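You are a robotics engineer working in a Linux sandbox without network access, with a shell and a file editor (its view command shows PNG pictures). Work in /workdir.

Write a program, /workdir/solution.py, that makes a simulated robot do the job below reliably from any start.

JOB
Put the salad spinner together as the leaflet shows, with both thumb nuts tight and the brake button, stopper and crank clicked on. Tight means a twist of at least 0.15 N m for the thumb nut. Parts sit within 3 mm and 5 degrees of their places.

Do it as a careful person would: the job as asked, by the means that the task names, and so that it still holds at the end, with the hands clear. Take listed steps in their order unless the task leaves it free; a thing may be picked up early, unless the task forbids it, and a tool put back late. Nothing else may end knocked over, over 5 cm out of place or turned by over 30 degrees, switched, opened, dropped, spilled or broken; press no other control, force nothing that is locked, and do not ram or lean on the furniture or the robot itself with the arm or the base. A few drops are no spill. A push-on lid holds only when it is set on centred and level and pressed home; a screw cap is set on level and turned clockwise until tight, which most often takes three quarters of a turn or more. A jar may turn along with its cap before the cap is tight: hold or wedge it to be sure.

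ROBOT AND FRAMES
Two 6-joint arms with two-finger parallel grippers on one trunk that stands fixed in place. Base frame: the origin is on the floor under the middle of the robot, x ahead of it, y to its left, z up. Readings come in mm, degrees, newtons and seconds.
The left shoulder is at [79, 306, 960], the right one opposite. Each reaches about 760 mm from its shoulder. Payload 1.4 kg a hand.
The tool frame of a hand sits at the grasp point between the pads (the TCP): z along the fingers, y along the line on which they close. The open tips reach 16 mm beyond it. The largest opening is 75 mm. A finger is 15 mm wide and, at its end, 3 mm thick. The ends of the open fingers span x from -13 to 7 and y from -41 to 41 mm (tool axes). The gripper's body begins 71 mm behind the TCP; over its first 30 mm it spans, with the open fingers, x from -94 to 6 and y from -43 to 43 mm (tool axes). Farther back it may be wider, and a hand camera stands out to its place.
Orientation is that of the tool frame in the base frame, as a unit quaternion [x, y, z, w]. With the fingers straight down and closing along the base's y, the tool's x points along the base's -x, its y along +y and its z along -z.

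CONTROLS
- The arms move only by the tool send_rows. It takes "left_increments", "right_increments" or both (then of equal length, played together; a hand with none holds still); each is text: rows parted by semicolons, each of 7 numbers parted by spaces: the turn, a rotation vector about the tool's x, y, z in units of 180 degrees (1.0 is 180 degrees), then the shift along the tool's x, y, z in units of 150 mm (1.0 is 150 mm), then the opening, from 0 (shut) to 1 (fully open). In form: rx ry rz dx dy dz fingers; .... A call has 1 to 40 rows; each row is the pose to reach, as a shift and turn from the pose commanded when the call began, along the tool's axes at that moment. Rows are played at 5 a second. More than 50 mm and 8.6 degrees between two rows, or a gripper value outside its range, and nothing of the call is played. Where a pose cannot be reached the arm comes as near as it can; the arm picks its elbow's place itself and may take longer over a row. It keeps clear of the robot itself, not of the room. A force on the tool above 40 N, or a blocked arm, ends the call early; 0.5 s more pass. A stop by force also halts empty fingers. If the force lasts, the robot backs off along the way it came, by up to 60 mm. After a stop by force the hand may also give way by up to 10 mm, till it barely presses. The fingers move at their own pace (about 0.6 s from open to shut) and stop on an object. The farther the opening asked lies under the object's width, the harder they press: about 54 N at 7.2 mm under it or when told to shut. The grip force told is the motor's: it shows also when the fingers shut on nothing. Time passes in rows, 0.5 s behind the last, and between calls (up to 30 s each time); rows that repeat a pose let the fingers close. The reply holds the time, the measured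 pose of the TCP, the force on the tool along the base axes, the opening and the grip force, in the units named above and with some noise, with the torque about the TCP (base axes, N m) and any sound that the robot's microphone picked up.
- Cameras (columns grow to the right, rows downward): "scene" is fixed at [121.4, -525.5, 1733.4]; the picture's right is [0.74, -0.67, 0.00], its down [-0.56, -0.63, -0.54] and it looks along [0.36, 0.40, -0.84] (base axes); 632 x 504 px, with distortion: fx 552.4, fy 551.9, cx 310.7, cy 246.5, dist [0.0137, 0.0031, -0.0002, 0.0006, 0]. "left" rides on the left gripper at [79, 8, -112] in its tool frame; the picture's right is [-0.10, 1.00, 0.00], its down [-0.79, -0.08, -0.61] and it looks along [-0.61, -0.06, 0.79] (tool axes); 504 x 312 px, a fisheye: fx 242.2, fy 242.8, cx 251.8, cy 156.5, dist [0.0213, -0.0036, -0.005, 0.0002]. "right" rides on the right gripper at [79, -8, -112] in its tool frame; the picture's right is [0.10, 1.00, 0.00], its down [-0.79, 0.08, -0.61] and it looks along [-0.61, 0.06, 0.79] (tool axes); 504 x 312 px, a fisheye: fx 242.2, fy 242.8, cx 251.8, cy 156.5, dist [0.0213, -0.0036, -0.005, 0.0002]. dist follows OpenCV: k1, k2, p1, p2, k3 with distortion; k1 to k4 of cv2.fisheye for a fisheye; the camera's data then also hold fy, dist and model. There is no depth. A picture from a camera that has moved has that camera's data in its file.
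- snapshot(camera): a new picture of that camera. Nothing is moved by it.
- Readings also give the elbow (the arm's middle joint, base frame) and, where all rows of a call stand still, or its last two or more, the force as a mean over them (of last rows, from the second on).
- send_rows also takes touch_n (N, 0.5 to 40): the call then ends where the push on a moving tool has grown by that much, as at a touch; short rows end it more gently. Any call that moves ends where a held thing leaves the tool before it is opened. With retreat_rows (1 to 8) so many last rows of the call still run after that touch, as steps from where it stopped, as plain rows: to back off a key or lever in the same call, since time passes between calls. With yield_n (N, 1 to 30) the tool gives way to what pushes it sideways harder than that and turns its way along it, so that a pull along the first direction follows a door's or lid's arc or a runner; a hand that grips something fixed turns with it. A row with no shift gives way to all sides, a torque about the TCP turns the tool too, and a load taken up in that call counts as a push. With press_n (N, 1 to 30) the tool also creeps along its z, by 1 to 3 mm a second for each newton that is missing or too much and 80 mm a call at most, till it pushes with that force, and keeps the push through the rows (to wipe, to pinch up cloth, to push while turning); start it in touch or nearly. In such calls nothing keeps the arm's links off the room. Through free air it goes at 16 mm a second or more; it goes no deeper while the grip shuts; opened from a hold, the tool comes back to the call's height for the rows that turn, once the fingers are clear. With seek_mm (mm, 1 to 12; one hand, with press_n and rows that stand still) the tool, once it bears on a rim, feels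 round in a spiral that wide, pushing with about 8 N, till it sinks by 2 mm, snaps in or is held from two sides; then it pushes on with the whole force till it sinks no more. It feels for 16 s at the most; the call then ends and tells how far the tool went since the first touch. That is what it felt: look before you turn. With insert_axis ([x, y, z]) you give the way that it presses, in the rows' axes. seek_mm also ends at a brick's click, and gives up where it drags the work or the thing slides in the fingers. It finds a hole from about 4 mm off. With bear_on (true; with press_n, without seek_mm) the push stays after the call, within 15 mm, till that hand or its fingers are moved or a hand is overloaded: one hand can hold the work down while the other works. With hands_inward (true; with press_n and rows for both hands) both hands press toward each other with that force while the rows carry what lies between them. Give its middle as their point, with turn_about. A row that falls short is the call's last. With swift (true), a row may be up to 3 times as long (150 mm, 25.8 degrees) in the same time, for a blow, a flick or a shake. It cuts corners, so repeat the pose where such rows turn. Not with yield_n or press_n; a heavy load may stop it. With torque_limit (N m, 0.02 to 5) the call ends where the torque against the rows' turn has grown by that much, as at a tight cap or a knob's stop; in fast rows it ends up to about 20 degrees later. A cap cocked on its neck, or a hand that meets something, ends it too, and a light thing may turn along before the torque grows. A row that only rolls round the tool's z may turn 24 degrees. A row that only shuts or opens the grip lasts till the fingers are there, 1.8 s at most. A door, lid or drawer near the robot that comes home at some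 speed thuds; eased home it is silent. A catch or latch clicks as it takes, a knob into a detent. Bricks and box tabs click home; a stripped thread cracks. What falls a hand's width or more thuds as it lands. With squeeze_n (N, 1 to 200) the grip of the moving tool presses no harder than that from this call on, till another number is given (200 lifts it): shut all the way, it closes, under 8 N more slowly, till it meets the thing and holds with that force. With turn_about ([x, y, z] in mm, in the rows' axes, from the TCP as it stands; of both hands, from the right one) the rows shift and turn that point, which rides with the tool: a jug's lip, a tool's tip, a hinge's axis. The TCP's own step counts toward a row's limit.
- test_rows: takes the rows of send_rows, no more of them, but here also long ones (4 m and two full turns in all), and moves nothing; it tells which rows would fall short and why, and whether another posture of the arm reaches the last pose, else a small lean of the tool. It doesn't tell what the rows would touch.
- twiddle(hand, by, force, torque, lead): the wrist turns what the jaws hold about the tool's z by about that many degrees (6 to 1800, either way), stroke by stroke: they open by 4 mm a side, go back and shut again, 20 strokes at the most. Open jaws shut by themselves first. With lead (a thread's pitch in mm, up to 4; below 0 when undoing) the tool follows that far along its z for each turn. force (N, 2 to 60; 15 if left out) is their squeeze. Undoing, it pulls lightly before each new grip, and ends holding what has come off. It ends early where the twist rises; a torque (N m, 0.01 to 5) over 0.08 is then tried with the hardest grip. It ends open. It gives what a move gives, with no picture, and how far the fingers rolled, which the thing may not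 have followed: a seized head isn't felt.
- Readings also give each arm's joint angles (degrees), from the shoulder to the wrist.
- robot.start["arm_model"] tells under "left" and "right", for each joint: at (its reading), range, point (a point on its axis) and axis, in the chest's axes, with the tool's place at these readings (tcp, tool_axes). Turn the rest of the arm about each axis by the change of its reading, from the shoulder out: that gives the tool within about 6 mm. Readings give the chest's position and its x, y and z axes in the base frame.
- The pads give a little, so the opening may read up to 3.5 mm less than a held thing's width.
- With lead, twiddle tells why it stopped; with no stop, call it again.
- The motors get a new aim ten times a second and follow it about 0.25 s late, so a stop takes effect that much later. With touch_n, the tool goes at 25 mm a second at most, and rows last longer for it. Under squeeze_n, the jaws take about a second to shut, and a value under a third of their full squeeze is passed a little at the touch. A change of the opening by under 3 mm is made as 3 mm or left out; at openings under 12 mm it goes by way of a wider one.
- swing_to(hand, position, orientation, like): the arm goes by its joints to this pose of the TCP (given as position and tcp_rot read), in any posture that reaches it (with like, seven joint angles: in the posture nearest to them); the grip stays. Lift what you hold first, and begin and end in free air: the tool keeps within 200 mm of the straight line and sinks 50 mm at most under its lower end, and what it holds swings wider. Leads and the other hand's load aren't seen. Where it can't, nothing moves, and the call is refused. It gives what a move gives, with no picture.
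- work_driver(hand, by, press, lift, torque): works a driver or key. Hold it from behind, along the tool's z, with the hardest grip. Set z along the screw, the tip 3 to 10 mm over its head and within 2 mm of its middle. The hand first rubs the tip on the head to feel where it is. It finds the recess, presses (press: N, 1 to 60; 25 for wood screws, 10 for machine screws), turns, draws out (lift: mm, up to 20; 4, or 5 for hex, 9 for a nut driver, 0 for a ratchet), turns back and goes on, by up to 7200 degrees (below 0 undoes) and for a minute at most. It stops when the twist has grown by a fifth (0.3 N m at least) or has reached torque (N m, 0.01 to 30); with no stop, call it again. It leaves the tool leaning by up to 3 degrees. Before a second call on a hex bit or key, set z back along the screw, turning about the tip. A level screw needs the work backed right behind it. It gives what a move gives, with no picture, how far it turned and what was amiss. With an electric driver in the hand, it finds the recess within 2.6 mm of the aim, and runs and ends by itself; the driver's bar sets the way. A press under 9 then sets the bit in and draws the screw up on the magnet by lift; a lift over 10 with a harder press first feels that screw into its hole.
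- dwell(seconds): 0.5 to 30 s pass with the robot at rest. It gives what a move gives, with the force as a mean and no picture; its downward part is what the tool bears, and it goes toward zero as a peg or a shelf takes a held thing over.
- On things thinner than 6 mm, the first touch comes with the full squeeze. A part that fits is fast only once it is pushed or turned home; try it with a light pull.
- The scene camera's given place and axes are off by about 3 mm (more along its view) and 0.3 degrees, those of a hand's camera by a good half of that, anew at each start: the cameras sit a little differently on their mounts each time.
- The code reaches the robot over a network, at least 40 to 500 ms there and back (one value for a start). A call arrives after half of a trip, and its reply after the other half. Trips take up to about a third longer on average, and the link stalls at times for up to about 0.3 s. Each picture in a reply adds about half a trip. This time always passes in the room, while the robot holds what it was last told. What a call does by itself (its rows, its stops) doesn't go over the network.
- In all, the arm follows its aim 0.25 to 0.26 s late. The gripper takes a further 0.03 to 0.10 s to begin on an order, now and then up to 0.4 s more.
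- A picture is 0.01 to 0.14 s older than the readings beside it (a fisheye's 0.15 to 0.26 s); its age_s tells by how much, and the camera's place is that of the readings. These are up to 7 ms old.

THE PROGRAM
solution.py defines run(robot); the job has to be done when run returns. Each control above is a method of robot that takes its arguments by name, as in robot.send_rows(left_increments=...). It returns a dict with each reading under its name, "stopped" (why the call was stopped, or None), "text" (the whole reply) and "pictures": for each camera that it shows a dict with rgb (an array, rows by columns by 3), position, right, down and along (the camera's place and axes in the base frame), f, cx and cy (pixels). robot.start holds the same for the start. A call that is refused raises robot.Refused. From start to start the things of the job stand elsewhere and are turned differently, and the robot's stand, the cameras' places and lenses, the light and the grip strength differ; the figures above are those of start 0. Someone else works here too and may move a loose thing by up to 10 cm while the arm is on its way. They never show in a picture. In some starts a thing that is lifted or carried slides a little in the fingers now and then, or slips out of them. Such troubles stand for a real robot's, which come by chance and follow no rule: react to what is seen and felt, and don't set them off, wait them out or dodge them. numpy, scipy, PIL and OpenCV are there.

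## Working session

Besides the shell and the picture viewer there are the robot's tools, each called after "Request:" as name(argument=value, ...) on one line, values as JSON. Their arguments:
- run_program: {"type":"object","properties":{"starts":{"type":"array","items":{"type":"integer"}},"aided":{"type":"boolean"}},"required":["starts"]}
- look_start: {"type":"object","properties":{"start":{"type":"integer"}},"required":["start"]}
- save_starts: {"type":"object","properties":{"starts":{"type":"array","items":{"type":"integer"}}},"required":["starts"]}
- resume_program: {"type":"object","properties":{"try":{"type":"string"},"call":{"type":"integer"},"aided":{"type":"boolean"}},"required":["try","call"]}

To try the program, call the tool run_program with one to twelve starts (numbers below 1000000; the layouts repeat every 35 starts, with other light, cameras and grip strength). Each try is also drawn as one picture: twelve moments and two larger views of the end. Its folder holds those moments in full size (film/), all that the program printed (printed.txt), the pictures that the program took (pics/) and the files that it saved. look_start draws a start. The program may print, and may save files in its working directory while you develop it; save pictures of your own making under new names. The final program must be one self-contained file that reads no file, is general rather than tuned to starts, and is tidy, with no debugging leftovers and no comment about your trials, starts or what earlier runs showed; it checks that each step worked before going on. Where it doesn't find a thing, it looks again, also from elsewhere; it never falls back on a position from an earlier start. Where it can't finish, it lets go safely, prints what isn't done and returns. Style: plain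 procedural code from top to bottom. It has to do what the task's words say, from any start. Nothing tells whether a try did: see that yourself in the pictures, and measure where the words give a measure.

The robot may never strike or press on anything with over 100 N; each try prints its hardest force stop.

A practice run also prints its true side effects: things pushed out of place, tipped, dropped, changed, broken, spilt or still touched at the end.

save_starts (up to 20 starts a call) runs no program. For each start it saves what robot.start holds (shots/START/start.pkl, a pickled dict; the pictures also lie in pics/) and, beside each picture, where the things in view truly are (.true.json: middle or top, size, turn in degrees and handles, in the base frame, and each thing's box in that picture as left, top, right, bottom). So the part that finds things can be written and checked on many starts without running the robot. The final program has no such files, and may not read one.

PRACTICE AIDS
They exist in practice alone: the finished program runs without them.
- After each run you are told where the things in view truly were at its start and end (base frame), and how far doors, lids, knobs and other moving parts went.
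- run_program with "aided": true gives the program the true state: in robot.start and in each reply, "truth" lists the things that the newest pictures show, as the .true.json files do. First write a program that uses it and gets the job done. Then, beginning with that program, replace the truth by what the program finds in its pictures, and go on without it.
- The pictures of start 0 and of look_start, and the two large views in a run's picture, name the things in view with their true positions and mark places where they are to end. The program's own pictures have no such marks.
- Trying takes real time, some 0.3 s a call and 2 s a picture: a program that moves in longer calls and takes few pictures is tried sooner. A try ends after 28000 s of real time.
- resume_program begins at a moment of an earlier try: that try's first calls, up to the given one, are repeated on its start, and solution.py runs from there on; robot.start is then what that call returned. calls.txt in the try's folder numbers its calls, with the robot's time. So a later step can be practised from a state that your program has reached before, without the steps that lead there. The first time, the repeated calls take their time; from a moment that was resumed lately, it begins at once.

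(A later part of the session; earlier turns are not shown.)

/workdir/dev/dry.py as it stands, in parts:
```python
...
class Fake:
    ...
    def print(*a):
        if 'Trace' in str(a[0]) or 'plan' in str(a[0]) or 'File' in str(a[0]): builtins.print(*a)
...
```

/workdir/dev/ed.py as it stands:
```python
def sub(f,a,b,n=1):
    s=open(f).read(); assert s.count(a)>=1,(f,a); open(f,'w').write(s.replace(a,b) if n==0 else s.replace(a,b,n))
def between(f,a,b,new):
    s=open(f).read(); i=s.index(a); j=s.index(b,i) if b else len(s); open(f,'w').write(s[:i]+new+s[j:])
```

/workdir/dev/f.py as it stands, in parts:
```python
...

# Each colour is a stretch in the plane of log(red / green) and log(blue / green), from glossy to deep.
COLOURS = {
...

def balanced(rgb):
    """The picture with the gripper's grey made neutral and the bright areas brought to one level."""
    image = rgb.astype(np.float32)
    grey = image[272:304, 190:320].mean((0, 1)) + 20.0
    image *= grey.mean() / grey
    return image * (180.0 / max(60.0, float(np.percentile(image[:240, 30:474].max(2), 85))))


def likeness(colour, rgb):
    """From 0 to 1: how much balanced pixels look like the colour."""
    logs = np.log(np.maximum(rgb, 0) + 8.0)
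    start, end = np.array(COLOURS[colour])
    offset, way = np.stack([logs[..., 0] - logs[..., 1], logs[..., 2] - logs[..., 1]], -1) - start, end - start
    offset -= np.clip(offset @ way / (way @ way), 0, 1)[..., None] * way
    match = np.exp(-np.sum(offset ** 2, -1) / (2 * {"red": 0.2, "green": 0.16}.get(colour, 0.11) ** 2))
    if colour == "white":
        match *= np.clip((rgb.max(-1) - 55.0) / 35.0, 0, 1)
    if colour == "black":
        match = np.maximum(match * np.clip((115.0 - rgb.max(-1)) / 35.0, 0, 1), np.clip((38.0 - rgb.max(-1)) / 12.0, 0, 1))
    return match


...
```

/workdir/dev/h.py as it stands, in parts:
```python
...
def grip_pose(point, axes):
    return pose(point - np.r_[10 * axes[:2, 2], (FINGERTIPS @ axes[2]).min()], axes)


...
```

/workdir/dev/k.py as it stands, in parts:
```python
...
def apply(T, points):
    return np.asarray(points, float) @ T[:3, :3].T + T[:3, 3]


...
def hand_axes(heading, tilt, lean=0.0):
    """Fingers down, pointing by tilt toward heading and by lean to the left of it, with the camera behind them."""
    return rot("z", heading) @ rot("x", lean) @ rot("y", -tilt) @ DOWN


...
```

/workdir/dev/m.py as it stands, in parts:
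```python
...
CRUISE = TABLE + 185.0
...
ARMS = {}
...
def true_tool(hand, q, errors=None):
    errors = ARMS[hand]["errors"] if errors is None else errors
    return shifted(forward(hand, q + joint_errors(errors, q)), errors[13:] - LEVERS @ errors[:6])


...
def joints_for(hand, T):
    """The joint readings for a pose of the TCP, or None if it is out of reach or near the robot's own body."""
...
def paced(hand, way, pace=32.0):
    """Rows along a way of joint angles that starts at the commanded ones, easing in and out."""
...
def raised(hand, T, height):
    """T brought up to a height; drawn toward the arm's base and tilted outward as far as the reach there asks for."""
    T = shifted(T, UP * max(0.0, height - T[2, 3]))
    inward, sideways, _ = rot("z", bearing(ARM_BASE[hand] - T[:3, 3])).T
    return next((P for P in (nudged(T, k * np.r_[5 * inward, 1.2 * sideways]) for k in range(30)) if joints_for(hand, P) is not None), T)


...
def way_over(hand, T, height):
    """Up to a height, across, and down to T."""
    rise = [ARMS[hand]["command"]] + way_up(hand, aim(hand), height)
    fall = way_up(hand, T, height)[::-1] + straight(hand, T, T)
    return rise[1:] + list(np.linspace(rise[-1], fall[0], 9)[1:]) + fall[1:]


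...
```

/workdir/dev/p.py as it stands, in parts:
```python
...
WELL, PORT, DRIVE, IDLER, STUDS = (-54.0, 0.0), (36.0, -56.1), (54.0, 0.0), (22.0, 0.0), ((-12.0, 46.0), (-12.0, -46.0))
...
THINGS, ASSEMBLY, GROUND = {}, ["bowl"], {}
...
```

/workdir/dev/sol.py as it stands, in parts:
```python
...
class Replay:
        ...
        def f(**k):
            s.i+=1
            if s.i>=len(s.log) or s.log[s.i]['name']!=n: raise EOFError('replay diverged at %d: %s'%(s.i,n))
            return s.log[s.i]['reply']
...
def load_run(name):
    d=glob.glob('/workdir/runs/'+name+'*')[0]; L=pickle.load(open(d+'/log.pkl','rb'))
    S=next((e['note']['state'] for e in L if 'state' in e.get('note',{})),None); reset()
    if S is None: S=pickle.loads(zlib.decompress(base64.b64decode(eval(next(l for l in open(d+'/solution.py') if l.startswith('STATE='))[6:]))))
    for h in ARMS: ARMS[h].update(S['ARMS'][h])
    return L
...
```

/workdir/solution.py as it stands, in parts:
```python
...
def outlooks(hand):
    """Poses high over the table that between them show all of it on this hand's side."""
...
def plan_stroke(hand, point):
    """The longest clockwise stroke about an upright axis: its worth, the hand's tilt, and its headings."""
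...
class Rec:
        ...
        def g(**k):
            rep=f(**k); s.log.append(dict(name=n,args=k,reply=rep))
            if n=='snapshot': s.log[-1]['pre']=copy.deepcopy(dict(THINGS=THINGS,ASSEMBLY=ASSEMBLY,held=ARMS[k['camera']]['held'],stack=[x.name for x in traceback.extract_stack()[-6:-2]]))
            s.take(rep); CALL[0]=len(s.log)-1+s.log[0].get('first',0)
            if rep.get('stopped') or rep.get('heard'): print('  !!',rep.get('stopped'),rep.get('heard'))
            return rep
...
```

```bash
cd /workdir/dev; python3 - <<'E'
from ed import *
between('f.py','# Each colour is a stretch','def balanced(','''# Each colour is a stretch in the plane of log(red / green) and log(blue / green), from glossy to deep, and so wide.
COLOURS = {
    "green": ((-0.36, -0.34), (-1.3, -1.2), 0.16), "lime": ((-0.16, -0.6), (-0.3, -1.7), 0.13),
    "yellow": ((0.1, -0.72), (0.2, -1.9), 0.11), "orange": ((0.42, -0.76), (0.65, -1.6), 0.14),
    "red": ((0.75, -0.12), (1.7, -0.5), 0.2), "blue": ((-0.2, 0.25), (-1.0, 0.8), 0.14),
    "white": ((0.0, 0.0), (0.01, -0.04), 0.11), "black": ((0.0, 0.02), (0.05, -0.03), 0.11),
    "steel": ((0.0, 0.0), (0.01, -0.04), 0.11),
}


''')
sub('f.py','start, end = np.array(COLOURS[colour])','start, end, width = (np.array(value) for value in COLOURS[colour])')
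sub('f.py','(2 * {"red": 0.2, "green": 0.16}.get(colour, 0.11) ** 2)','(2 * width ** 2)')
E
cat > fin.sh <<'E'
#!/bin/bash
# builds the final, debug-free solution.py
cd /workdir/dev; cat top.py k.py c.py s.py f.py p.py m.py v.py g.py h.py j*.py | grep -v '#D$' > ../solution.py; python3 -m py_compile ../solution.py; wc ../solution.py
E
chmod +x fin.sh; cat > top.py <<'E'
"""Puts the salad spinner together.

The hand cameras find the parts by their colours and measure them by fitting solid models to their edges. Sightings
of the large parts calibrate both arms first. Each part is then gripped, measured in the hand, lined up over its
place, worked home and checked; a step that goes wrong is begun afresh.
"""
E
cat > t57.py <<'E'
from sol import *
L=load_run('038_start54'); S=[e['note']['state'] for e in L if 'state' in e.get('note',{})][-1]
THINGS.update(S['THINGS']); ASSEMBLY[:]=S['ASSEMBLY']
for h in ARMS: ARMS[h].update(S['ARMS'][h])
p=apply(THINGS['lid'],STUDS[0]+(30,)); h='right'
w,t,H=plan_stroke(h,p); print(w,t,H[0],H[-1])
T=grip_pose(p,hand_axes(H[0],t)); T=raised(h,T,T[2,3]+25); t0=time.time()
W=way_over(h,T,CRUISE); print(time.time()-t0)
for q in W: P=true_tool(h,q); print(P[:3,3].round(),np.degrees(np.arccos(-P[2,2])).round(),q.round())
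print(len(paced(h,W)))
for hand in ARMS: print([ (joints_for(hand,T) is not None) for T in outlooks(hand)],[T[:3,3].round() for T in outlooks(hand)][2:4])
E
python3 t57.py; python3 t47.py 038_start41,038_start57; cat dry.py | head -40
```

```text
105.0 18 89.3449447997028 -55.655055200297205
0.001603841781616211
[ 527. -128.  925.] 20.0 [ 20.  46. -38. -27.   2.   0.]
[ 525. -133.  925.] 19.0 [ 20.  47. -39. -25.   4.   9.]
[ 523. -136.  924.] 18.0 [ 19.  48. -40. -23.   6.  18.]
[ 521. -139.  924.] 17.0 [ 19.  48. -41. -21.   8.  27.]
[ 521. -141.  924.] 16.0 [ 19.  49. -43. -18.  10.  36.]
[ 521. -143.  924.] 16.0 [ 18.  49. -44. -16.  12.  45.]
[ 522. -143.  924.] 17.0 [ 18.  50. -45. -14.  15.  54.]
[ 522. -142.  925.] 18.0 [ 18.  51. -46. -12.  17.  63.]
[ 523. -140.  925.] 19.0 [ 18.  51. -48. -10.  19.  72.]
[ 528. -139.  916.] 18.0 [ 18.  56. -54.  -7.  19.  72.]
[ 528. -139.  907.] 18.0 [ 18.  55. -50. -10.  19.  72.]
14
[True, True, True, True, True, True, True] [array([496.,  17., 970.]), array([510., 300., 970.])]
[True, True, True, True, True, True, True] [array([496., -17., 970.]), array([ 510., -300.,  970.])]
038_start41 [(2, 5, 743), (532, 1, 740), (247, 1, 740), (355, 1, 739), (133, 1, 743), (304, 1, 739), (126, 1, 739), (164, 1, 743)]
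038_start57 replay diverged at 24: send_rows
"""dry run of a run file against a perfect fake robot: python3 dry.py st.py r2.py"""
exec(open('/workdir/dev/sol.py').read())
class Fake:
    class Refused(Exception): pass
    def __init__(s):
        s.q={h:ARMS[h]['command'] if ARMS[h]['command'] is not None else solve_joints(h,rest_pose(h)) for h in ARMS}; s.gap={h:75. for h in ARMS}; s.t=0; s.start=s.reply()
    def reply(s):
        r=dict(stopped=None,time=s.t,text='')
        for h,q in s.q.items():
            q=q+[0,.17,.17,0,0,0]; side=1 if h=='right' else -1
            r[h+'_joint angles']=[side*q[0],q[1],0,q[2]+90,q[3]+90,90-side*q[4],-side*q[5]]; r[h+'_position']=list(forward(h,q)[:3,3]); r[h+'_finger_gap']=s.gap[h]; r[h+'_force']=[0,0,0]; r[h+'_ft_torque']=[0,0,0]
        return r
    def send_rows(s,**k):
        for h in ARMS:
            if h+'_increments' in k:
                rows=[np.array(r.split(),float) for r in k[h+'_increments'].split(';')]; r=rows[-1]; s.t+=.5+.2*len(rows)
                s.q[h]=solve_joints(h,forward(h,s.q[h])@pose(r[3:6]*150,turn_matrix(r[:3]*180))); s.gap[h]=max(20,r[6]*75)
        return s.reply()
    def swing_to(s,hand,position,orientation):
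        s.q[hand]=solve_joints(hand,pose(position,Rotation.from_quat(orientation).as_matrix())); return s.reply()
def look(robot,hand): return pose_view(dict(side=hand,joints=read_joints(hand),gap=20))
def sighting(view,name,guess,spread,reaches=None): return dict(pose=guess,covariance=np.eye(6),quality=1.,view=view,name=name)
def sight(view,name,shift=6): return sighting(view,name,THINGS[name],0)
def tell(*a): pass
def see_held(view): pass
Fake.twiddle=lambda s,**k: s.reply()
def versus(*a): pass
if __name__=='__main__':
    for f in sys.argv[1:]: exec(compile(open(f).read(),f,'exec'))
    S=pickle.loads(zlib.decompress(base64.b64decode(STATE)))
    for h in ARMS: ARMS[h].update(S['ARMS'][h])
    def print(*a):
        if 'Trace' in str(a[0]) or 'plan' in str(a[0]) or 'File' in str(a[0]): builtins.print(*a)
    def finish(r): builtins.print('dry done')
    run(Fake())
```

```bash
cd /workdir/dev; cat mk.sh fin.sh; wc -l k.py c.py s.py f.py p.py m.py v.py g.py h.py j1.py j2.py dbg.py r1.py top.py; ./mk.sh r1.py; wc /workdir/solution.py
```

```text
#!/bin/bash
# usage: mk.sh files... ; concatenates dev sources into solution.py
cd /workdir/dev; cat k.py c.py s.py f.py p.py m.py v.py g.py h.py j*.py dbg.py "$@" > ../solution.py; python3 -m py_compile ../solution.py
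#!/bin/bash
# builds the final, debug-free solution.py
cd /workdir/dev; cat top.py k.py c.py s.py f.py p.py m.py v.py g.py h.py j*.py | grep -v '#D$' > ../solution.py; python3 -m py_compile ../solution.py; wc ../solution.py
  133 k.py
   32 c.py
  120 s.py
  119 f.py
   90 p.py
  195 m.py
  205 v.py
   87 g.py
  266 h.py
  186 j1.py
  369 j2.py
   82 dbg.py
   15 r1.py
    6 top.py
 1905 total
 1899 12031 96722 /workdir/solution.py
```

```bash
cd /workdir/dev; cat j2.py
```

```text
# ---------------------------------------------------------------- putting it together

def seat(base, point, entry, turns=range(0, 360, 15), forces=(0, 2, 4), top=None):
    """A part's place on its base. The two meet at the height entry over it; forces work the part down from there.

    A part that has to click is pushed at the height top over its origin.
    """
    return {"base": base, "poses": np.array([pose(point, rot("z", turn)) for turn in turns]), "entry": entry,
            "forces": forces, "top": top}


CLICKED = set()
HEXAGON = range(0, 360, 60)
SEATS = {
    "basket": seat("bowl", (0, 0, 10), 14, HEXAGON),
    "lid": seat("bowl", (0, 0, 94.3), 14, [0]),
    "pinion": seat("lid", (0, 0, 0), 10.5, HEXAGON),
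    "idler gear": seat("lid", IDLER + (0,), 10),
    "drive gear": seat("lid", DRIVE + (0,), 10, HEXAGON),
    "cover": seat("lid", (0, 0, 0), 27, [0]),
    "first nut": seat("lid", STUDS[0] + (11,), 5, forces=(0, 2, 3)),
    "second nut": seat("lid", STUDS[1] + (11,), 5, forces=(0, 2, 3)),
    "spring": seat("lid", WELL + (2,), 16, forces=(0, 1)),
    "button": seat("lid", WELL + (9,), 10, top=21),
    "stopper": seat("lid", PORT + (1,), 7, top=20),
    "crank": seat("lid", DRIVE + (21.5,), 10.5, HEXAGON, top=15),
}


def site_costs(sites):
    """How awkward the whole job is with the bowl at each of these poses, or turned a little from it."""
    total = np.zeros(len(sites))
    for name, place in SEATS.items():
        if name not in LARGE:
            total += np.maximum(0, 155 - np.linalg.norm((sites - THINGS[name])[:, :2, 3], axis=1)) / 2.5
        poses = place["poses"][::max(1, len(place["poses"]) // 8)]
        poses = poses if place["base"] == "bowl" else SEATS["lid"]["poses"] @ poses
        slips = np.array([pose(axes=rot("z", turn)) for turn in ((-9, 9) if len(poses) == 1 else (0,))])
        goals = (sites[:, None] @ slips)[:, :, None] @ poses
        costs = [carry_costs(hand, name, grip_options(hand, name), goals).min((2, 3), initial=80.0) for hand in ARMS]
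        total += np.min(costs, 0).max(1) * (2 if "nut" in name else 1)
    return total


def free_sites():
    """Poses for the bowl on bare table, clear of the parts and no nearer to the table's edge than they are."""
    here, points = THINGS["bowl"][:3, 3], GRID[::4, ::4].reshape(-1, 3)
    others = {name: apply(T, PARTS[name]["seed"]) for name, T in THINGS.items() if name != "bowl"}
    points = [point for point in points if ground_at("room", point) > 82 and GROUND["front"] <= point[0] < here[0] + 30 and abs(point[1] - here[1]) < 130
              and all(math.dist(point[:2], other[:2]) > 108 + PARTS[name]["radius"] for name, other in others.items())]
    points = sorted(points, key=lambda point: max(math.dist(point[:2], base[:2]) for base in ARM_BASE.values()))[:14]
    return np.array([pose(np.r_[point[:2], here[2]], rot("z", turn)) for point in points + [here] for turn in range(0, 360, 15)])


def place_bowl(robot):
    """Stands the bowl where both hands can work on it, unless it is well placed as it is."""
    for _ in range(3):
        locate(robot, "bowl")
        sites = free_sites()
        costs = site_costs(np.concatenate([[THINGS["bowl"]], sites]))
        print('sites',len(sites),'now %.0f best %.0f'%(costs[0],costs.min()),THINGS['bowl'][:2,3].round(),round(bearing(THINGS['bowl'][:3,0])))  #D
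        if costs[0] < costs.min() + 15:
            return
        plan = plan_carry("bowl", sites, costs[1:] - costs.min())
        if costs[0] < costs.min() + plan["cost"] + 8:
            return
        print('  to',plan['goal'][:2,3].round(),round(bearing(plan['goal'][:3,0])))  #D
        hand = plan["hand"]
        pick(robot, "bowl", plan)
        held = ARMS[hand]["held"]
        way = bowl_way(hand, held["origin"], plan["goal"], plan["hold"])
        if way is None:
            raise Trouble("the bowl can't be taken to its place")
        play(robot, hand, leading(hand, paced(hand, way, 16.0)))
        held["origin"] = plan["goal"]
        see_held(look(robot, hand))
        set_down(robot, hand, plan["goal"])


def note_base(view, base, place):
    """Notes where a base is, most exactly at a place on it. Returns whether it showed."""
    seen = sight(view, base)
    print('  base',base,seen and ('q%.2f'%seen['quality'],difference(seen['pose'],THINGS[base]).round(1),error(base,seen['pose'])))  #D
    if seen:
        note_place(base, upright(seen["pose"] @ place) @ inverse(place))
    return seen is not None


def hover(robot, hand, base, place, height):
    """Holds the part so high over its place on the base and looks at both."""
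    for _ in range(3):
        goal = THINGS[base] @ place
        T = shifted(goal @ inverse(in_hand(hand)), UP * height)
        (move if apart(T, aim(hand)) < 20 else go)(robot, hand, T)
        view = look(robot, hand)
        see_held(view)
        if ARMS[hand]["held"]["name"] == "lid" or not note_base(view, base, place) or apart(THINGS[base] @ place, goal) < 8:
            return


def greatest_push(hand, T):
    """How hard the hand can push down at T before its soft joints give too far."""
    q = straight(hand, T, T)[0]
    give = difference(forward(hand, pushing(hand, q, 1.0)), forward(hand, q))
    return min(27.0, 104 / np.linalg.norm(give[:3]), 17.3 / np.linalg.norm(give[3:]))


def click_home(robot, hand, goal):
    """Pushes ever harder till the part clicks."""
    most = greatest_push(hand, goal @ inverse(in_hand(hand)))
    for force in list(np.arange(8, most - 1, 4)) + [most]:
        if "snap" not in ARMS[hand]["heard"]:
            press(robot, hand, goal, force)
    press(robot, hand, goal, 0, count=3)


def push_home(robot, name):
    """Pushes a part that stands in its place with the shut fingers. Returns whether it clicked."""
    point, options = apply(THINGS[name], UP * SEATS[name]["top"]), []
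    for hand in ARMS:
        for heading in bearing(point - ARM_BASE[hand]) + np.arange(-60, 61, 15):
            for tilt in (-6, 0, 6, 12, 18, 24, 30):
                T = grip_pose(point, hand_axes(heading, tilt))
                if joints_for(hand, T) is not None:
                    cost = reach_cost(hand, name, T) + crowding(hand, shifted(T, UP * 8), 0, ()) + (tilt / 16) ** 2
                    options.append((cost - greatest_push(hand, T), hand, inverse(THINGS[name]) @ T))
    if not options:
        raise Trouble("the %s is out of reach" % name)
    _, hand, hold = min(options, key=lambda option: option[0])
    ARMS[hand].update(opening=0.0, heard="")
    go(robot, hand, shifted(THINGS[name] @ hold, UP * 30))
    note_base(look(robot, hand), "lid", inverse(THINGS["lid"]) @ THINGS[name])
    print('  push',name,hand,'most %.0f'%greatest_push(hand,THINGS[name]@hold))  #D
    lower(robot, hand, THINGS[name] @ hold, 3.0)
    click_home(robot, hand, THINGS[name] @ hold)
    lift(robot, hand, 45)
    return "snap" in ARMS[hand]["heard"]


# Shifts along and across the hand's heading, to try where a part sticks; and turns, to find a hexagon's fit.
SHIFTS = [(0, 0), (0, 0), (2.5, 0), (-2.5, 0), (0, 2.2), (0, -2.2), (5, 0), (-5, 0), (3, 2.5), (-3, -2.5), (3, -2.5), (-3, 2.5)]
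TURNS = [(0, 0, turn) for turn in (0, 15, -15, 30)]


def insert(robot, hand, name, place):
    """Puts the held part in its place, trying a little differently each time it sticks. Returns the place that it took."""
    spec = SEATS[name]
    base, entry = spec["base"], spec["entry"]
    tries = [shift + (0,) for shift in SHIFTS]
    if name == "pinion":
        tries = TURNS + tries[2:6] + TURNS[1:]
    hover(robot, hand, base, place, max(headroom(name), entry + 30))
    for along, across, turn in tries:
        tried = place @ pose(axes=rot("z", turn))
        hover(robot, hand, base, tried, entry + 14)
        goal = shifted(THINGS[base] @ tried, rot("z", bearing(aim(hand)[:3, 1]) - 90) @ (along, across, 0))
        lower(robot, hand, shifted(goal, UP * entry), 4.5)
        height = push_down(robot, hand, goal, spec["forces"])
        if name == "lid":
            rub(robot, hand, goal, 4.0, 6.0 * (height > 3))
            height = push_down(robot, hand, goal, spec["forces"][1:])
        print('  insert',name,'try',along,across,turn,'height %.1f'%height)  #D
        # Fingertips that reach below a part touch down first, and leave it the last bit to slide.
        overhang = np.clip(1 - apply(inverse(in_hand(hand)), FINGERTIPS)[:, 2].min(), 0, 3)
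        if -6 < height < min(3.5, entry / 2) + overhang:
            if spec["top"]:
                click_home(robot, hand, goal)
            return tried
        if name == "spring" and abs(height - 15) < 6:
            # It stands on the well's rim, whose height tells how far it is from the camera.
            line = in_hand(hand)[:3, 3] - MOUNT[hand][:3, 3]
            ARMS[hand]["held"]["place"] = shifted(in_hand(hand), line * (15 - height) / (aim(hand)[2, :3] @ line))
        relax(robot, hand)
        lift(robot, hand, entry + 14 - height, 6.0)
    raise Trouble("the %s won't go into its place" % name)


def shows_in_place(robot, name):
    """Whether a part that was put in is seen in its place, from one side or another."""
    base = SEATS[name]["base"]
    for turn, tilt in ((0, 5), (45, 15), (-45, 15)):
        point = apply(THINGS[name], PARTS[name]["seed"])
        hand = "left" if point[1] > 0 else "right"
        ARMS[hand]["opening"] = 1.0
        go(robot, hand, viewpoint(hand, point, turn, tilt, 220 if name in LARGE else 180, ASSEMBLY))
        view = look(robot, hand)
        based = base == "bowl" or note_base(view, base, inverse(THINGS[base]) @ THINGS[name])
        seen = sighting(view, name, THINGS[name], leeway(view, name, 3.0), (6, 4, 3, 2, 2))
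        miss = difference(seen["pose"], THINGS[name])
        print('  check',name,hand,based,'q%.2f'%seen['quality'],miss.round(1),relative(name))  #D
        off, askew = np.linalg.norm(miss[:3]), np.linalg.norm(miss[3:5])
        if based and seen["quality"] > 0.45 and off < (9 if base == "bowl" else 5) and askew < 2.5 and abs(miss[5]) < 5:
            return True
    return False


def put_in(robot, name):
    """Fetches a part and puts it in its place."""
    base, poses = SEATS[name]["base"], SEATS[name]["poses"]
    bowl_open = base == "bowl" and ("lid" not in THINGS or apart(THINGS["lid"], THINGS["bowl"]) > 150)
    if bowl_open:
        locate(robot, "bowl")
    locate(robot, name)
    plan = plan_carry(name, THINGS[base] @ poses)
    hand, place = plan["hand"], inverse(THINGS[base]) @ plan["goal"]
    if name == "lid" and bowl_open:
        # The held lid hides the bowl, so the empty hand looks at it from where it will hold the lid.
        ARMS[hand]["opening"] = 1.0
        go(robot, hand, shifted(plan["goal"] @ plan["hold"], UP * 30))
        if not note_base(look(robot, hand), "bowl", np.eye(4)):
            raise Trouble("the bowl doesn't show")
    pick(robot, name, plan)
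    ARMS[hand]["heard"] = ""
    place = insert(robot, hand, name, place)
    if "snap" in ARMS[hand]["heard"]:
        CLICKED.add(name)
    release(robot, hand)
    THINGS[name] = THINGS[base] @ place
    ASSEMBLY.append(name)


def fit_part(robot, name):
    """Puts a part in its place and makes sure that it is there: by its click, else by looking."""
    if name not in ASSEMBLY:
        put_in(robot, name)
    if SEATS[name]["top"] and (name in CLICKED or push_home(robot, name)):
        return
    if not shows_in_place(robot, name):
        ASSEMBLY.remove(name)
        raise Trouble("the %s doesn't show in its place" % name)
    if SEATS[name]["top"]:
        raise Trouble("the %s didn't click" % name)
    if name == "basket":
        PARTS["bowl"].update(FILLED_BOWL)
        ASSEMBLY.remove(name)
        del THINGS[name]
    if name == "lid":
        locate(robot, name)


def plan_stroke(hand, point):
    """The longest clockwise stroke about an upright axis: its worth, the hand's tilt, and its headings."""
    best, headings = (-math.inf, 0, []), bearing(point - ARM_BASE[hand]) + np.arange(90, -91, -5)
    for tilt in (2, 10, 18, 26, 34):
        poses = np.array([grip_pose(point, hand_axes(heading, tilt)) for heading in headings])
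        labels, count = ndimage.label((strain(hand, poses) < 7) & np.isfinite(strain(hand, shifted(poses, UP * 16))))
        for label in range(1, count + 1):
            best = max(best, (5 * np.sum(labels == label) - 2.5 * tilt, tilt, list(headings[labels == label])))
    return best


def twist(hand):
    return ARMS[hand]["reply"][hand + "_ft_torque"][2]


def turn_nut(robot, hand, point, tilt, headings):
    """One stroke, pushing down so that the bowl stays put. Returns how far it turned, and whether the nut is tight."""
    arm = ARMS[hand]
    way = [straight(hand, T, T)[0] - arm["sag"] for T in (grip_pose(point, hand_axes(heading, tilt)) for heading in headings)]
    rows, done, firm = leading(hand, way), 0, 0
    while done < len(way) - 1:
        ahead = min(len(way) - 1, done + (1 if firm else 5))
        part = rows[done + 1:ahead + 1]
        play(robot, hand, [pushing(hand, q, 20 if firm else 12) for q in part + part[-1:] * 2])
        done = ahead
        print('    turn',5*done,'M',arm['reply'][hand+'_ft_torque'],'F',arm['reply'][hand+'_force'],'lag %.1f'%(read_joints(hand)-arm['command'])[5])  #D
        firm = firm + 1 if twist(hand) > 0.17 else 0
        if (firm > 1 and twist(hand) > 0.34) or (firm > 6 and twist(hand) > 0.27):
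            return 5 * done, True
    return 5 * done, False


def tighten(robot, name):
    """Screws a nut down, stroke by stroke."""
    stud = SEATS[name]["poses"][0][:3, 3] * (1, 1, 0)
    hand = max(ARMS, key=lambda hand: plan_stroke(hand, apply(THINGS["lid"], stud + UP * 30))[0] + 10 * (hand == "right"))
    arm, turned = ARMS[hand], 0.0
    arm["opening"] = 38 / 75
    while turned < 4000:
        tips = stud + UP * (19.5 + max(4.8, 11 - turned / 360))
        _, tilt, headings = plan_stroke(hand, apply(THINGS["lid"], tips))
        if len(headings) < 5:
            raise Trouble("the %s is out of reach" % name)
        first = hand_axes(headings[0], tilt)
        if turned == 0:
            T = grip_pose(apply(THINGS["lid"], tips), first)
            go(robot, hand, raised(hand, T, T[2, 3] + 25))
        else:
            back = [grip_pose(apply(THINGS["lid"], tips + UP * 3), hand_axes(heading, tilt)) for heading in headings[::-2] if heading > last]
            play(robot, hand, leading(hand, [straight(hand, T, T)[0] - arm["sag"] for T in back + [shifted(grip_pose(apply(THINGS["lid"], tips), first), UP * 3)]]))
        note_base(look(robot, hand), "lid", pose(stud))
        print('  stroke',hand,'tilt',tilt,5*len(headings)-5,relative(name))  #D
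        point = apply(THINGS["lid"], tips)
        T = grip_pose(point, first)
        if turned == 0:
            move(robot, hand, T, 8.0)
        arrive(robot, hand, straight(hand, T, T)[0], 2.0)
        set_fingers(robot, hand, 0, 4)
        if abs(finger_gap(hand) - 24) > 4:
            raise Trouble("the %s isn't on its stud" % name)
        angle, tight = turn_nut(robot, hand, point, tilt, headings)
        turned, last = turned + angle, headings[0] - angle
        relax(robot, hand)
        set_fingers(robot, hand, 38, 3)
        if tight:
            print('  tight after',turned)  #D
            THINGS[name] = THINGS["lid"] @ pose(stud + UP * 4.8)
            return lift(robot, hand, 45)
    raise Trouble("the %s doesn't get tight" % name)


# ---------------------------------------------------------------- the job

def recover(robot):
    """After a trouble: frees the hands, and puts down what they still hold."""
    for hand, arm in ARMS.items():
        if np.linalg.norm((aim(hand) - rest_pose(hand))[:3, 3]) < 40 and not arm["stopped"] and not arm["held"]:
            continue
        relax(robot, hand)
        if arm["held"] and not in_grip(hand):
            THINGS[arm["held"]["name"]] = upright(held_pose(hand), arm["held"]["origin"][2, 3])
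            arm["held"] = None
        if not arm["held"]:
            set_fingers(robot, hand, max(finger_gap(hand) + 12, 30))
        lift(robot, hand, min(45.0, CRUISE + 10 - aim(hand)[2, 3]))
        if arm["stopped"]:
            swing(robot, hand, arm["command"])
        if arm["held"]:
            set_down(robot, hand, free_spot(hand))


def persist(robot, action, *arguments):
    """Does a step, starting it afresh after a trouble. Returns whether it got done."""
    for attempt in range(6):
        try:
            if attempt:
                recover(robot)
            action(robot, *arguments)
            return True
        except (Trouble, robot.Refused) as trouble:
            print("trouble: %s" % trouble)
    return False


def clear_hands(robot):
    recover(robot)
    for hand in ARMS:
        park(robot, hand)


def job_steps():
    steps = [("survey the table", survey), ("find the parts", find_parts), ("place the bowl", place_bowl)]
    for name in SEATS:
        steps.append(("fit the " + name, fit_part, name))
        if "nut" in name:
            steps.append(("tighten the " + name, tighten, name))
    return steps


def run(robot):
    ARMS.update({hand: new_arm(robot.start, hand) for hand in ARM_BASE})
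    steps = job_steps()
    while steps and persist(robot, *steps[0][1:]):
        steps.pop(0)
    if not persist(robot, clear_hands):
        steps.append(("take the hands away",))
    print("not done: " + ", ".join(step[0] for step in steps) if steps else "the salad spinner is put together")
```

```bash
cd /workdir/dev; cat h.py
```

```text
# ---------------------------------------------------------------- handling

def grip(point, width, turns=None, slack=22.0, lean=0.0, cost=0.0):
    """The fingertips go down to point, either side of a part so wide; turns lists the headings that suit it."""
    return {"point": np.array(point, float), "width": width, "turns": turns, "slack": slack, "lean": lean, "cost": cost}


FINGERTIPS = np.array([[7.0, 0.0, 16.0], [-4.0, 0.0, 16.0]])
GRIPS = {
    "bowl": [grip(rot("z", way) @ (83.5, 0, 74), 3, [way + 90 * side], 26, 10 * side) for way in range(-60, 241, 20) for side in (-1, 1)],
    "basket": [grip((0, 0, 55), 21)],
    "lid": [grip(WELL + (3,), 21.6)],
    "pinion": [grip((0, 0, 3), 21, range(30, 360, 60))],
    "idler gear": [grip((0, 0, 3), 19)],
    "drive gear": [grip((0, 0, 16), 8.4)],
    "cover": [grip((x, 0, 5), 55.6, (0, 180)) for x in (20, 35, 50)]
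    + [grip((-12, 44 * side, 1.5), 19.8, [-90 * side], cost=8.0) for side in (-1, 1)],
    "first nut": [grip((0, 0, 18), 24.3)],
    "second nut": [grip((0, 0, 18), 24.3)],
    "spring": [grip((0, 0, 15), 12)],
    "button": [grip((0, 0, 9), 28, slack=16)],
    "stopper": [grip((0, 0, 10), 21.4, slack=18)],
    "crank": [grip((0, 0, 3), 52.4, slack=13)],
}


def headroom(name):
    """How far a part is taken straight up or down."""
    return 90.0 if name == "basket" else 50.0


def grip_pose(point, axes):
    return pose(point - np.r_[10 * axes[:2, 2], (FINGERTIPS @ axes[2]).min()], axes)


def reach_cost(hand, name, T):
    return strain(hand, T) + strain(hand, shifted(T, UP * headroom(name))) / 2


def crowding(hand, T, width, ignored):
    return math.inf if joints_for(hand, T) is None else max(0.0, 7 - clearance(T, width, ignored)) ** 2 / 2


def grip_options(hand, name):
    """The ways for a hand to take a part where it stands: their costs, their grips and the TCP's poses on the part."""
    T, options = THINGS[name], []
    for choice in GRIPS[name]:
        point = apply(T, choice["point"])
        free = bearing(point - ARM_BASE[hand]) + np.arange(-90, 91, 15)
        for heading in free if choice["turns"] is None else bearing(T[:3, 0]) + np.array(choice["turns"]):
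            for tilt in (-8, 0, 8, 16, 24, 32, 40):
                tool = grip_pose(point, hand_axes(heading, tilt, choice["lean"]))
                cost = choice["cost"] + (tilt / 16) ** 2 + reach_cost(hand, name, tool) + 3 * (name in SIDE[other_hand(hand)])
                if cost < 40:
                    options.append((cost + crowding(hand, tool, choice["width"] + choice["slack"] - 6, [name]), choice, inverse(T) @ tool))
    return [option for option in options if option[0] < 60]


def carry_costs(hand, name, options, goals):
    """The cost of each of an array of goals with each way to grip."""
    holds = np.array([option[2] for option in options]).reshape(-1, 4, 4)
    return [option[0] for option in options] + reach_cost(hand, name, goals[..., None, :, :] @ holds)


def plan_carry(name, goals, extra=0.0):
    """The best hand, grip and goal for a part; extra is a further cost of each goal."""
    best = {"cost": math.inf}
    for hand in ARMS:
        options = grip_options(hand, name)
        bounds = carry_costs(hand, name, options, goals) + np.reshape(extra, (-1, 1))
        for k, option in zip(*np.unravel_index(np.argsort(bounds, None)[:300], bounds.shape)):
            if bounds[k, option] >= best["cost"]:
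                break
            _, choice, hold = options[option]
            cost = bounds[k, option] + crowding(hand, goals[k] @ hold, choice["width"] + 8, [name, "bowl", "basket", "lid"])
            if cost < best["cost"] and (name != "bowl" or bowl_way(hand, THINGS[name], goals[k], hold)):
                best = {"cost": cost, "hand": hand, "grip": choice, "hold": hold, "goal": goals[k]}
    if best["cost"] == math.inf:
        raise Trouble("neither hand can take the %s to its place" % name)
    print('plan',name,best['hand'],'cost %.1f'%best['cost'],'grip',best['grip']['point'],'q',joints_for(best['hand'],THINGS[name]@best['hold']).round(),joints_for(best['hand'],best['goal']@best['hold']).round(),'tilt %.0f'%np.degrees(np.arccos(-best['hold'][2,2])))  #D
    return best


def bowl_way(hand, start, goal, hold):
    """Joint angles that take the lifted bowl straight to goal, turning it about its middle; None if there are none."""
    step = difference(goal, start)
    for turn in (step[5], step[5] - math.copysign(360, step[5])):
        way = [joints_for(hand, shifted(nudged(start, share * np.r_[step[:5], turn]), UP * headroom("bowl")) @ hold)
               for share in np.linspace(0, 1, 16)]
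        if all(q is not None for q in way) and np.abs(np.diff(way, axis=0)).max() < 40:
            return way
    return None


def in_hand(hand):
    """The pose of the held part in the tool's axes; for an empty hand, that of the TCP."""
    return ARMS[hand]["held"]["place"] if ARMS[hand]["held"] else np.eye(4)


def held_pose(hand):
    return true_tool(hand, read_joints(hand)) @ in_hand(hand)


def in_grip(hand):
    return abs(finger_gap(hand) - ARMS[hand]["held"]["width"]) < 5


def see_held(view):
    """Measures how the part sits in the hand."""
    held = ARMS[view["side"]]["held"]
    name, guess, eye = held["name"], view["tool"] @ held["place"], view["camera"]
    if not in_grip(view["side"]):
        raise Trouble("the %s isn't in the grip" % name)
    line = guess[:3, 3] - eye[:3, 3]
    across = np.cross(line, UP) / np.linalg.norm(np.cross(line, UP))
    ways = np.column_stack([across, np.cross(across, line) / np.linalg.norm(line), line / np.linalg.norm(line)])
    spread = [2, 2, 2 if PARTS[name]["radius"] > 25 else 0.01, 1.5, 1.5, 4 if PARTS[name]["marker"] else 0.01]
    x, _, quality, _ = fit(view, PARTS[name]["solids"], lambda x: inverse(eye) @ nudged(guess, np.r_[ways @ x[:3], x[3:]]),
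                           spread, (6, 4, 3, 2, 2), [])
    if quality > 0.4:
        held["place"] = inverse(view["tool"]) @ nudged(guess, np.r_[ways @ x[:3], x[3:]])
    print('  held',name,'q%.2f'%quality,x.round(1),'gap',finger_gap(view['side']),error(name,view['tool']@held['place']))  #D


def pushing(hand, q, force):
    """The aim that makes the arm, resting at q, push down with that force."""
    return q - np.degrees(jacobian(hand, q)[2]) / 1000 * force / STIFFNESS


def relax(robot, hand):
    play(robot, hand, [read_joints(hand) - ARMS[hand]["sag"]] * 3)


def release(robot, hand):
    arm = ARMS[hand]
    relax(robot, hand)
    name = arm["held"]["name"]
    THINGS[name], arm["held"] = upright(held_pose(hand)), None
    set_fingers(robot, hand, max(finger_gap(hand), 10) + 12)
    lift(robot, hand, 45)


def press(robot, hand, goal, force, sink=0.0, count=6):
    """Takes the held part so much farther down toward goal and pushes there, shaking off the joints' friction.

    Returns how far above goal the part ends.
    """
    arm = ARMS[hand]
    T = shifted(goal, UP * (held_pose(hand)[2, 3] - goal[2, 3] - sink)) @ inverse(in_hand(hand))
    last = pushing(hand, straight(hand, T, T)[0] - arm["sag"], force)
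    shares = np.minimum(1.0, np.arange(1, 2 * count + 1) / count)
    shakes = np.repeat(np.linspace(1.3, 0.9, count) * (-1) ** np.arange(count), 2)
    play(robot, hand, [arm["command"] + share * (last - arm["command"]) + shake * SHAKE
                       for share, shake in zip(shares, shakes)] + [last] * 2)
    print('    press',force,'%.1f'%sink,difference(held_pose(hand),goal).round(1),'F',arm['reply'][hand+'_force'],arm['heard'])  #D
    return held_pose(hand)[2, 3] - goal[2, 3]


def rub(robot, hand, goal, radius, turn):
    """Bears down lightly and takes the held part round over goal, then turns it to and fro, so that it drops in."""
    over = shifted(goal, UP * (held_pose(hand)[2, 3] - goal[2, 3] - 2))
    way = [shifted(over, rot("z", angle)[:, 0] * radius * min(1, angle / 120, (840 - angle) / 120)) for angle in range(30, 841, 30)]
    way += [over @ pose(axes=rot("z", turn * math.sin(angle))) for angle in np.linspace(0, 2 * math.pi, 25)[1:] if turn]
    way = [T @ inverse(in_hand(hand)) for T in way]
    play(robot, hand, leading(hand, [pushing(hand, straight(hand, T, T)[0] - ARMS[hand]["sag"], 2) for T in way]))
    print('    rub',turn,difference(held_pose(hand),goal).round(1))  #D


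def line_up(robot, hand, goal, height=7.0):
    """Brings the held part to where a turn of the shoulder alone lowers it on to goal; returns the rise for one degree."""
    arm, place = ARMS[hand], in_hand(hand)
    T = goal @ inverse(place)
    q = straight(hand, T, T)[0]
    q[1] += height / jacobian(hand, q)[2, 1]
    move(robot, hand, true_tool(hand, q), 12.0)
    if arm["held"] or np.linalg.norm(jacobian(hand, q)[:3] @ (read_joints(hand) - q)) > 4:
        arrive(robot, hand, q, 3.0)
    for attempt in range(4):
        now = read_joints(hand)
        here = true_tool(hand, now) @ place
        levers = np.column_stack([difference(true_tool(hand, now + 0.01 * unit) @ place, here) / 0.01 for unit in np.eye(6)])
        miss = difference(goal, here)
        step = np.linalg.solve(levers[np.ix_([0, 1, 2, 5], [1, 3, 4, 5])], miss[[0, 1, 2, 5]])
        off = miss[:2] - levers[:2, 1] * miss[2] / levers[2, 1]
        print('    off',off.round(2),miss[2:].round(1))  #D
        if np.linalg.norm(off) < (0.7 if arm["held"] else 1.2) + 0.15 * attempt or attempt == 3:
            return levers[2, 1]
        play(robot, hand, settling(np.r_[arm["command"][:3], now[3:] + step[1:]], WRIST, 1.4, 8))


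def lower(robot, hand, goal, beyond=0.0):
    """Lines up over goal and lets the shoulder sink, till the part is at goal or so far beyond it, or bears on something."""
    arm, lever = ARMS[hand], line_up(robot, hand, goal)
    for _ in range(5):
        rest, shoulder = held_pose(hand)[2, 3] - goal[2, 3] + beyond, read_joints(hand)[1]
        lead, q = arm["command"][1] - shoulder, arm["command"].copy()
        if (rest < 1.2 and (beyond or rest > -1.8)) or lead > FRICTION[1] + 0.9:
            break
        q[1] = max(q[1], shoulder + 0.6 * FRICTION[1]) - rest / lever
        start = arm["command"] - np.eye(6)[1] * (2 * lead + 2.2) * (rest < 0)
        play(robot, hand, [start] * 3 * int(rest < 0) + list(np.linspace(start, q, 5)[1:]) + [q])
    print('  lowered',_,difference(held_pose(hand),goal).round(1),ARMS[hand]['reply'][hand+'_force'])  #D


def push_down(robot, hand, goal, forces):
    """Works the held part down toward goal, with the next of the forces whenever it sticks. Returns its height over goal."""
    height = held_pose(hand)[2, 3] - goal[2, 3]
    for force in forces:
        last = math.inf
        while last - height > 1.5 and height > -6:
            last, height = height, press(robot, hand, goal, force, np.clip(height, 0, 4) if force < 3 else 0.0)
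    return height


def pick(robot, name, plan):
    hand, choice, planned = plan["hand"], plan["grip"], THINGS[name]
    arm = ARMS[hand]
    arm["opening"] = min(1.0, (choice["width"] + choice["slack"]) / 75)
    for height in (50, 25):
        go(robot, hand, shifted(THINGS[name] @ plan["hold"], UP * height))
        view = look(robot, hand)
        seen = sight(view, name)
        if seen:
            print('  pick look',name,'q%.2f'%seen['quality'],difference(seen['pose'],THINGS[name]).round(1),error(name,seen['pose']))  #D
            note_place(name, seen["pose"])
        if seen is None or apart(THINGS[name], planned) > 15:
            raise Trouble("the %s isn't where it was" % name)
        if name not in LARGE:
            # A picture tells little of how far off a small part is, so that much is kept from the look before.
            line = (THINGS[name] - view["camera"])[:3, 3]
            THINGS[name] = shifted(THINGS[name], line * (line @ (planned - THINGS[name])[:3, 3]) / (line @ line))
    lower(robot, hand, THINGS[name] @ plan["hold"])
    set_fingers(robot, hand, 0, 6)
    origin = THINGS.pop(name)
    arm["held"] = {"name": name, "place": inverse(held_pose(hand)) @ origin, "width": choice["width"], "origin": origin}
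    if not in_grip(hand):
        raise Trouble("the grip on the %s is wrong" % name)
    lift(robot, hand, headroom(name), 8.0)
    see_held(look(robot, hand))


def set_down(robot, hand, goal):
    """Stands the held part on the table or a tray."""
    name, T = ARMS[hand]["held"]["name"], goal @ inverse(in_hand(hand))
    go(robot, hand, shifted(T, UP * headroom(name)))
    move(robot, hand, shifted(T, UP * 8), 8.0)
    push_down(robot, hand, goal, (0, 2))
    release(robot, hand)
    THINGS[name] = upright(THINGS[name], goal[2, 3])


def free_spot(hand):
    """Where to stand the held part for a while: on bare table within easy reach, else where it came from."""
    held = ARMS[hand]["held"]
    model = PARTS[held["name"]]
    others = [(apply(T, PARTS[name]["seed"])[:2], PARTS[name]["radius"]) for name, T in THINGS.items()]
    goals = np.array([pose(np.r_[point[:2], model["levels"][1]], rot("z", turn)) for point in GRID[::4, ::4].reshape(-1, 3)
                      if held["name"] not in LARGE and ground_at("room", point) > model["radius"] + 15 and point[0] > GROUND["front"]
                      and all(math.dist(point[:2], middle) > radius + 70 for middle, radius in others)
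                      for turn in range(0, 360, 30)]).reshape(-1, 4, 4)
    tools = goals @ inverse(held["place"])
    costs = reach_cost(hand, held["name"], tools) + (np.linalg.norm(goals[:, :2, 3] - ARM_BASE[hand][:2], axis=1) / 200) ** 2
    return next((goals[k] for k in np.argsort(costs)[:200]
                 if costs[k] < 40 and crowding(hand, tools[k], held["width"] + 22, ()) == 0), held["origin"])
```

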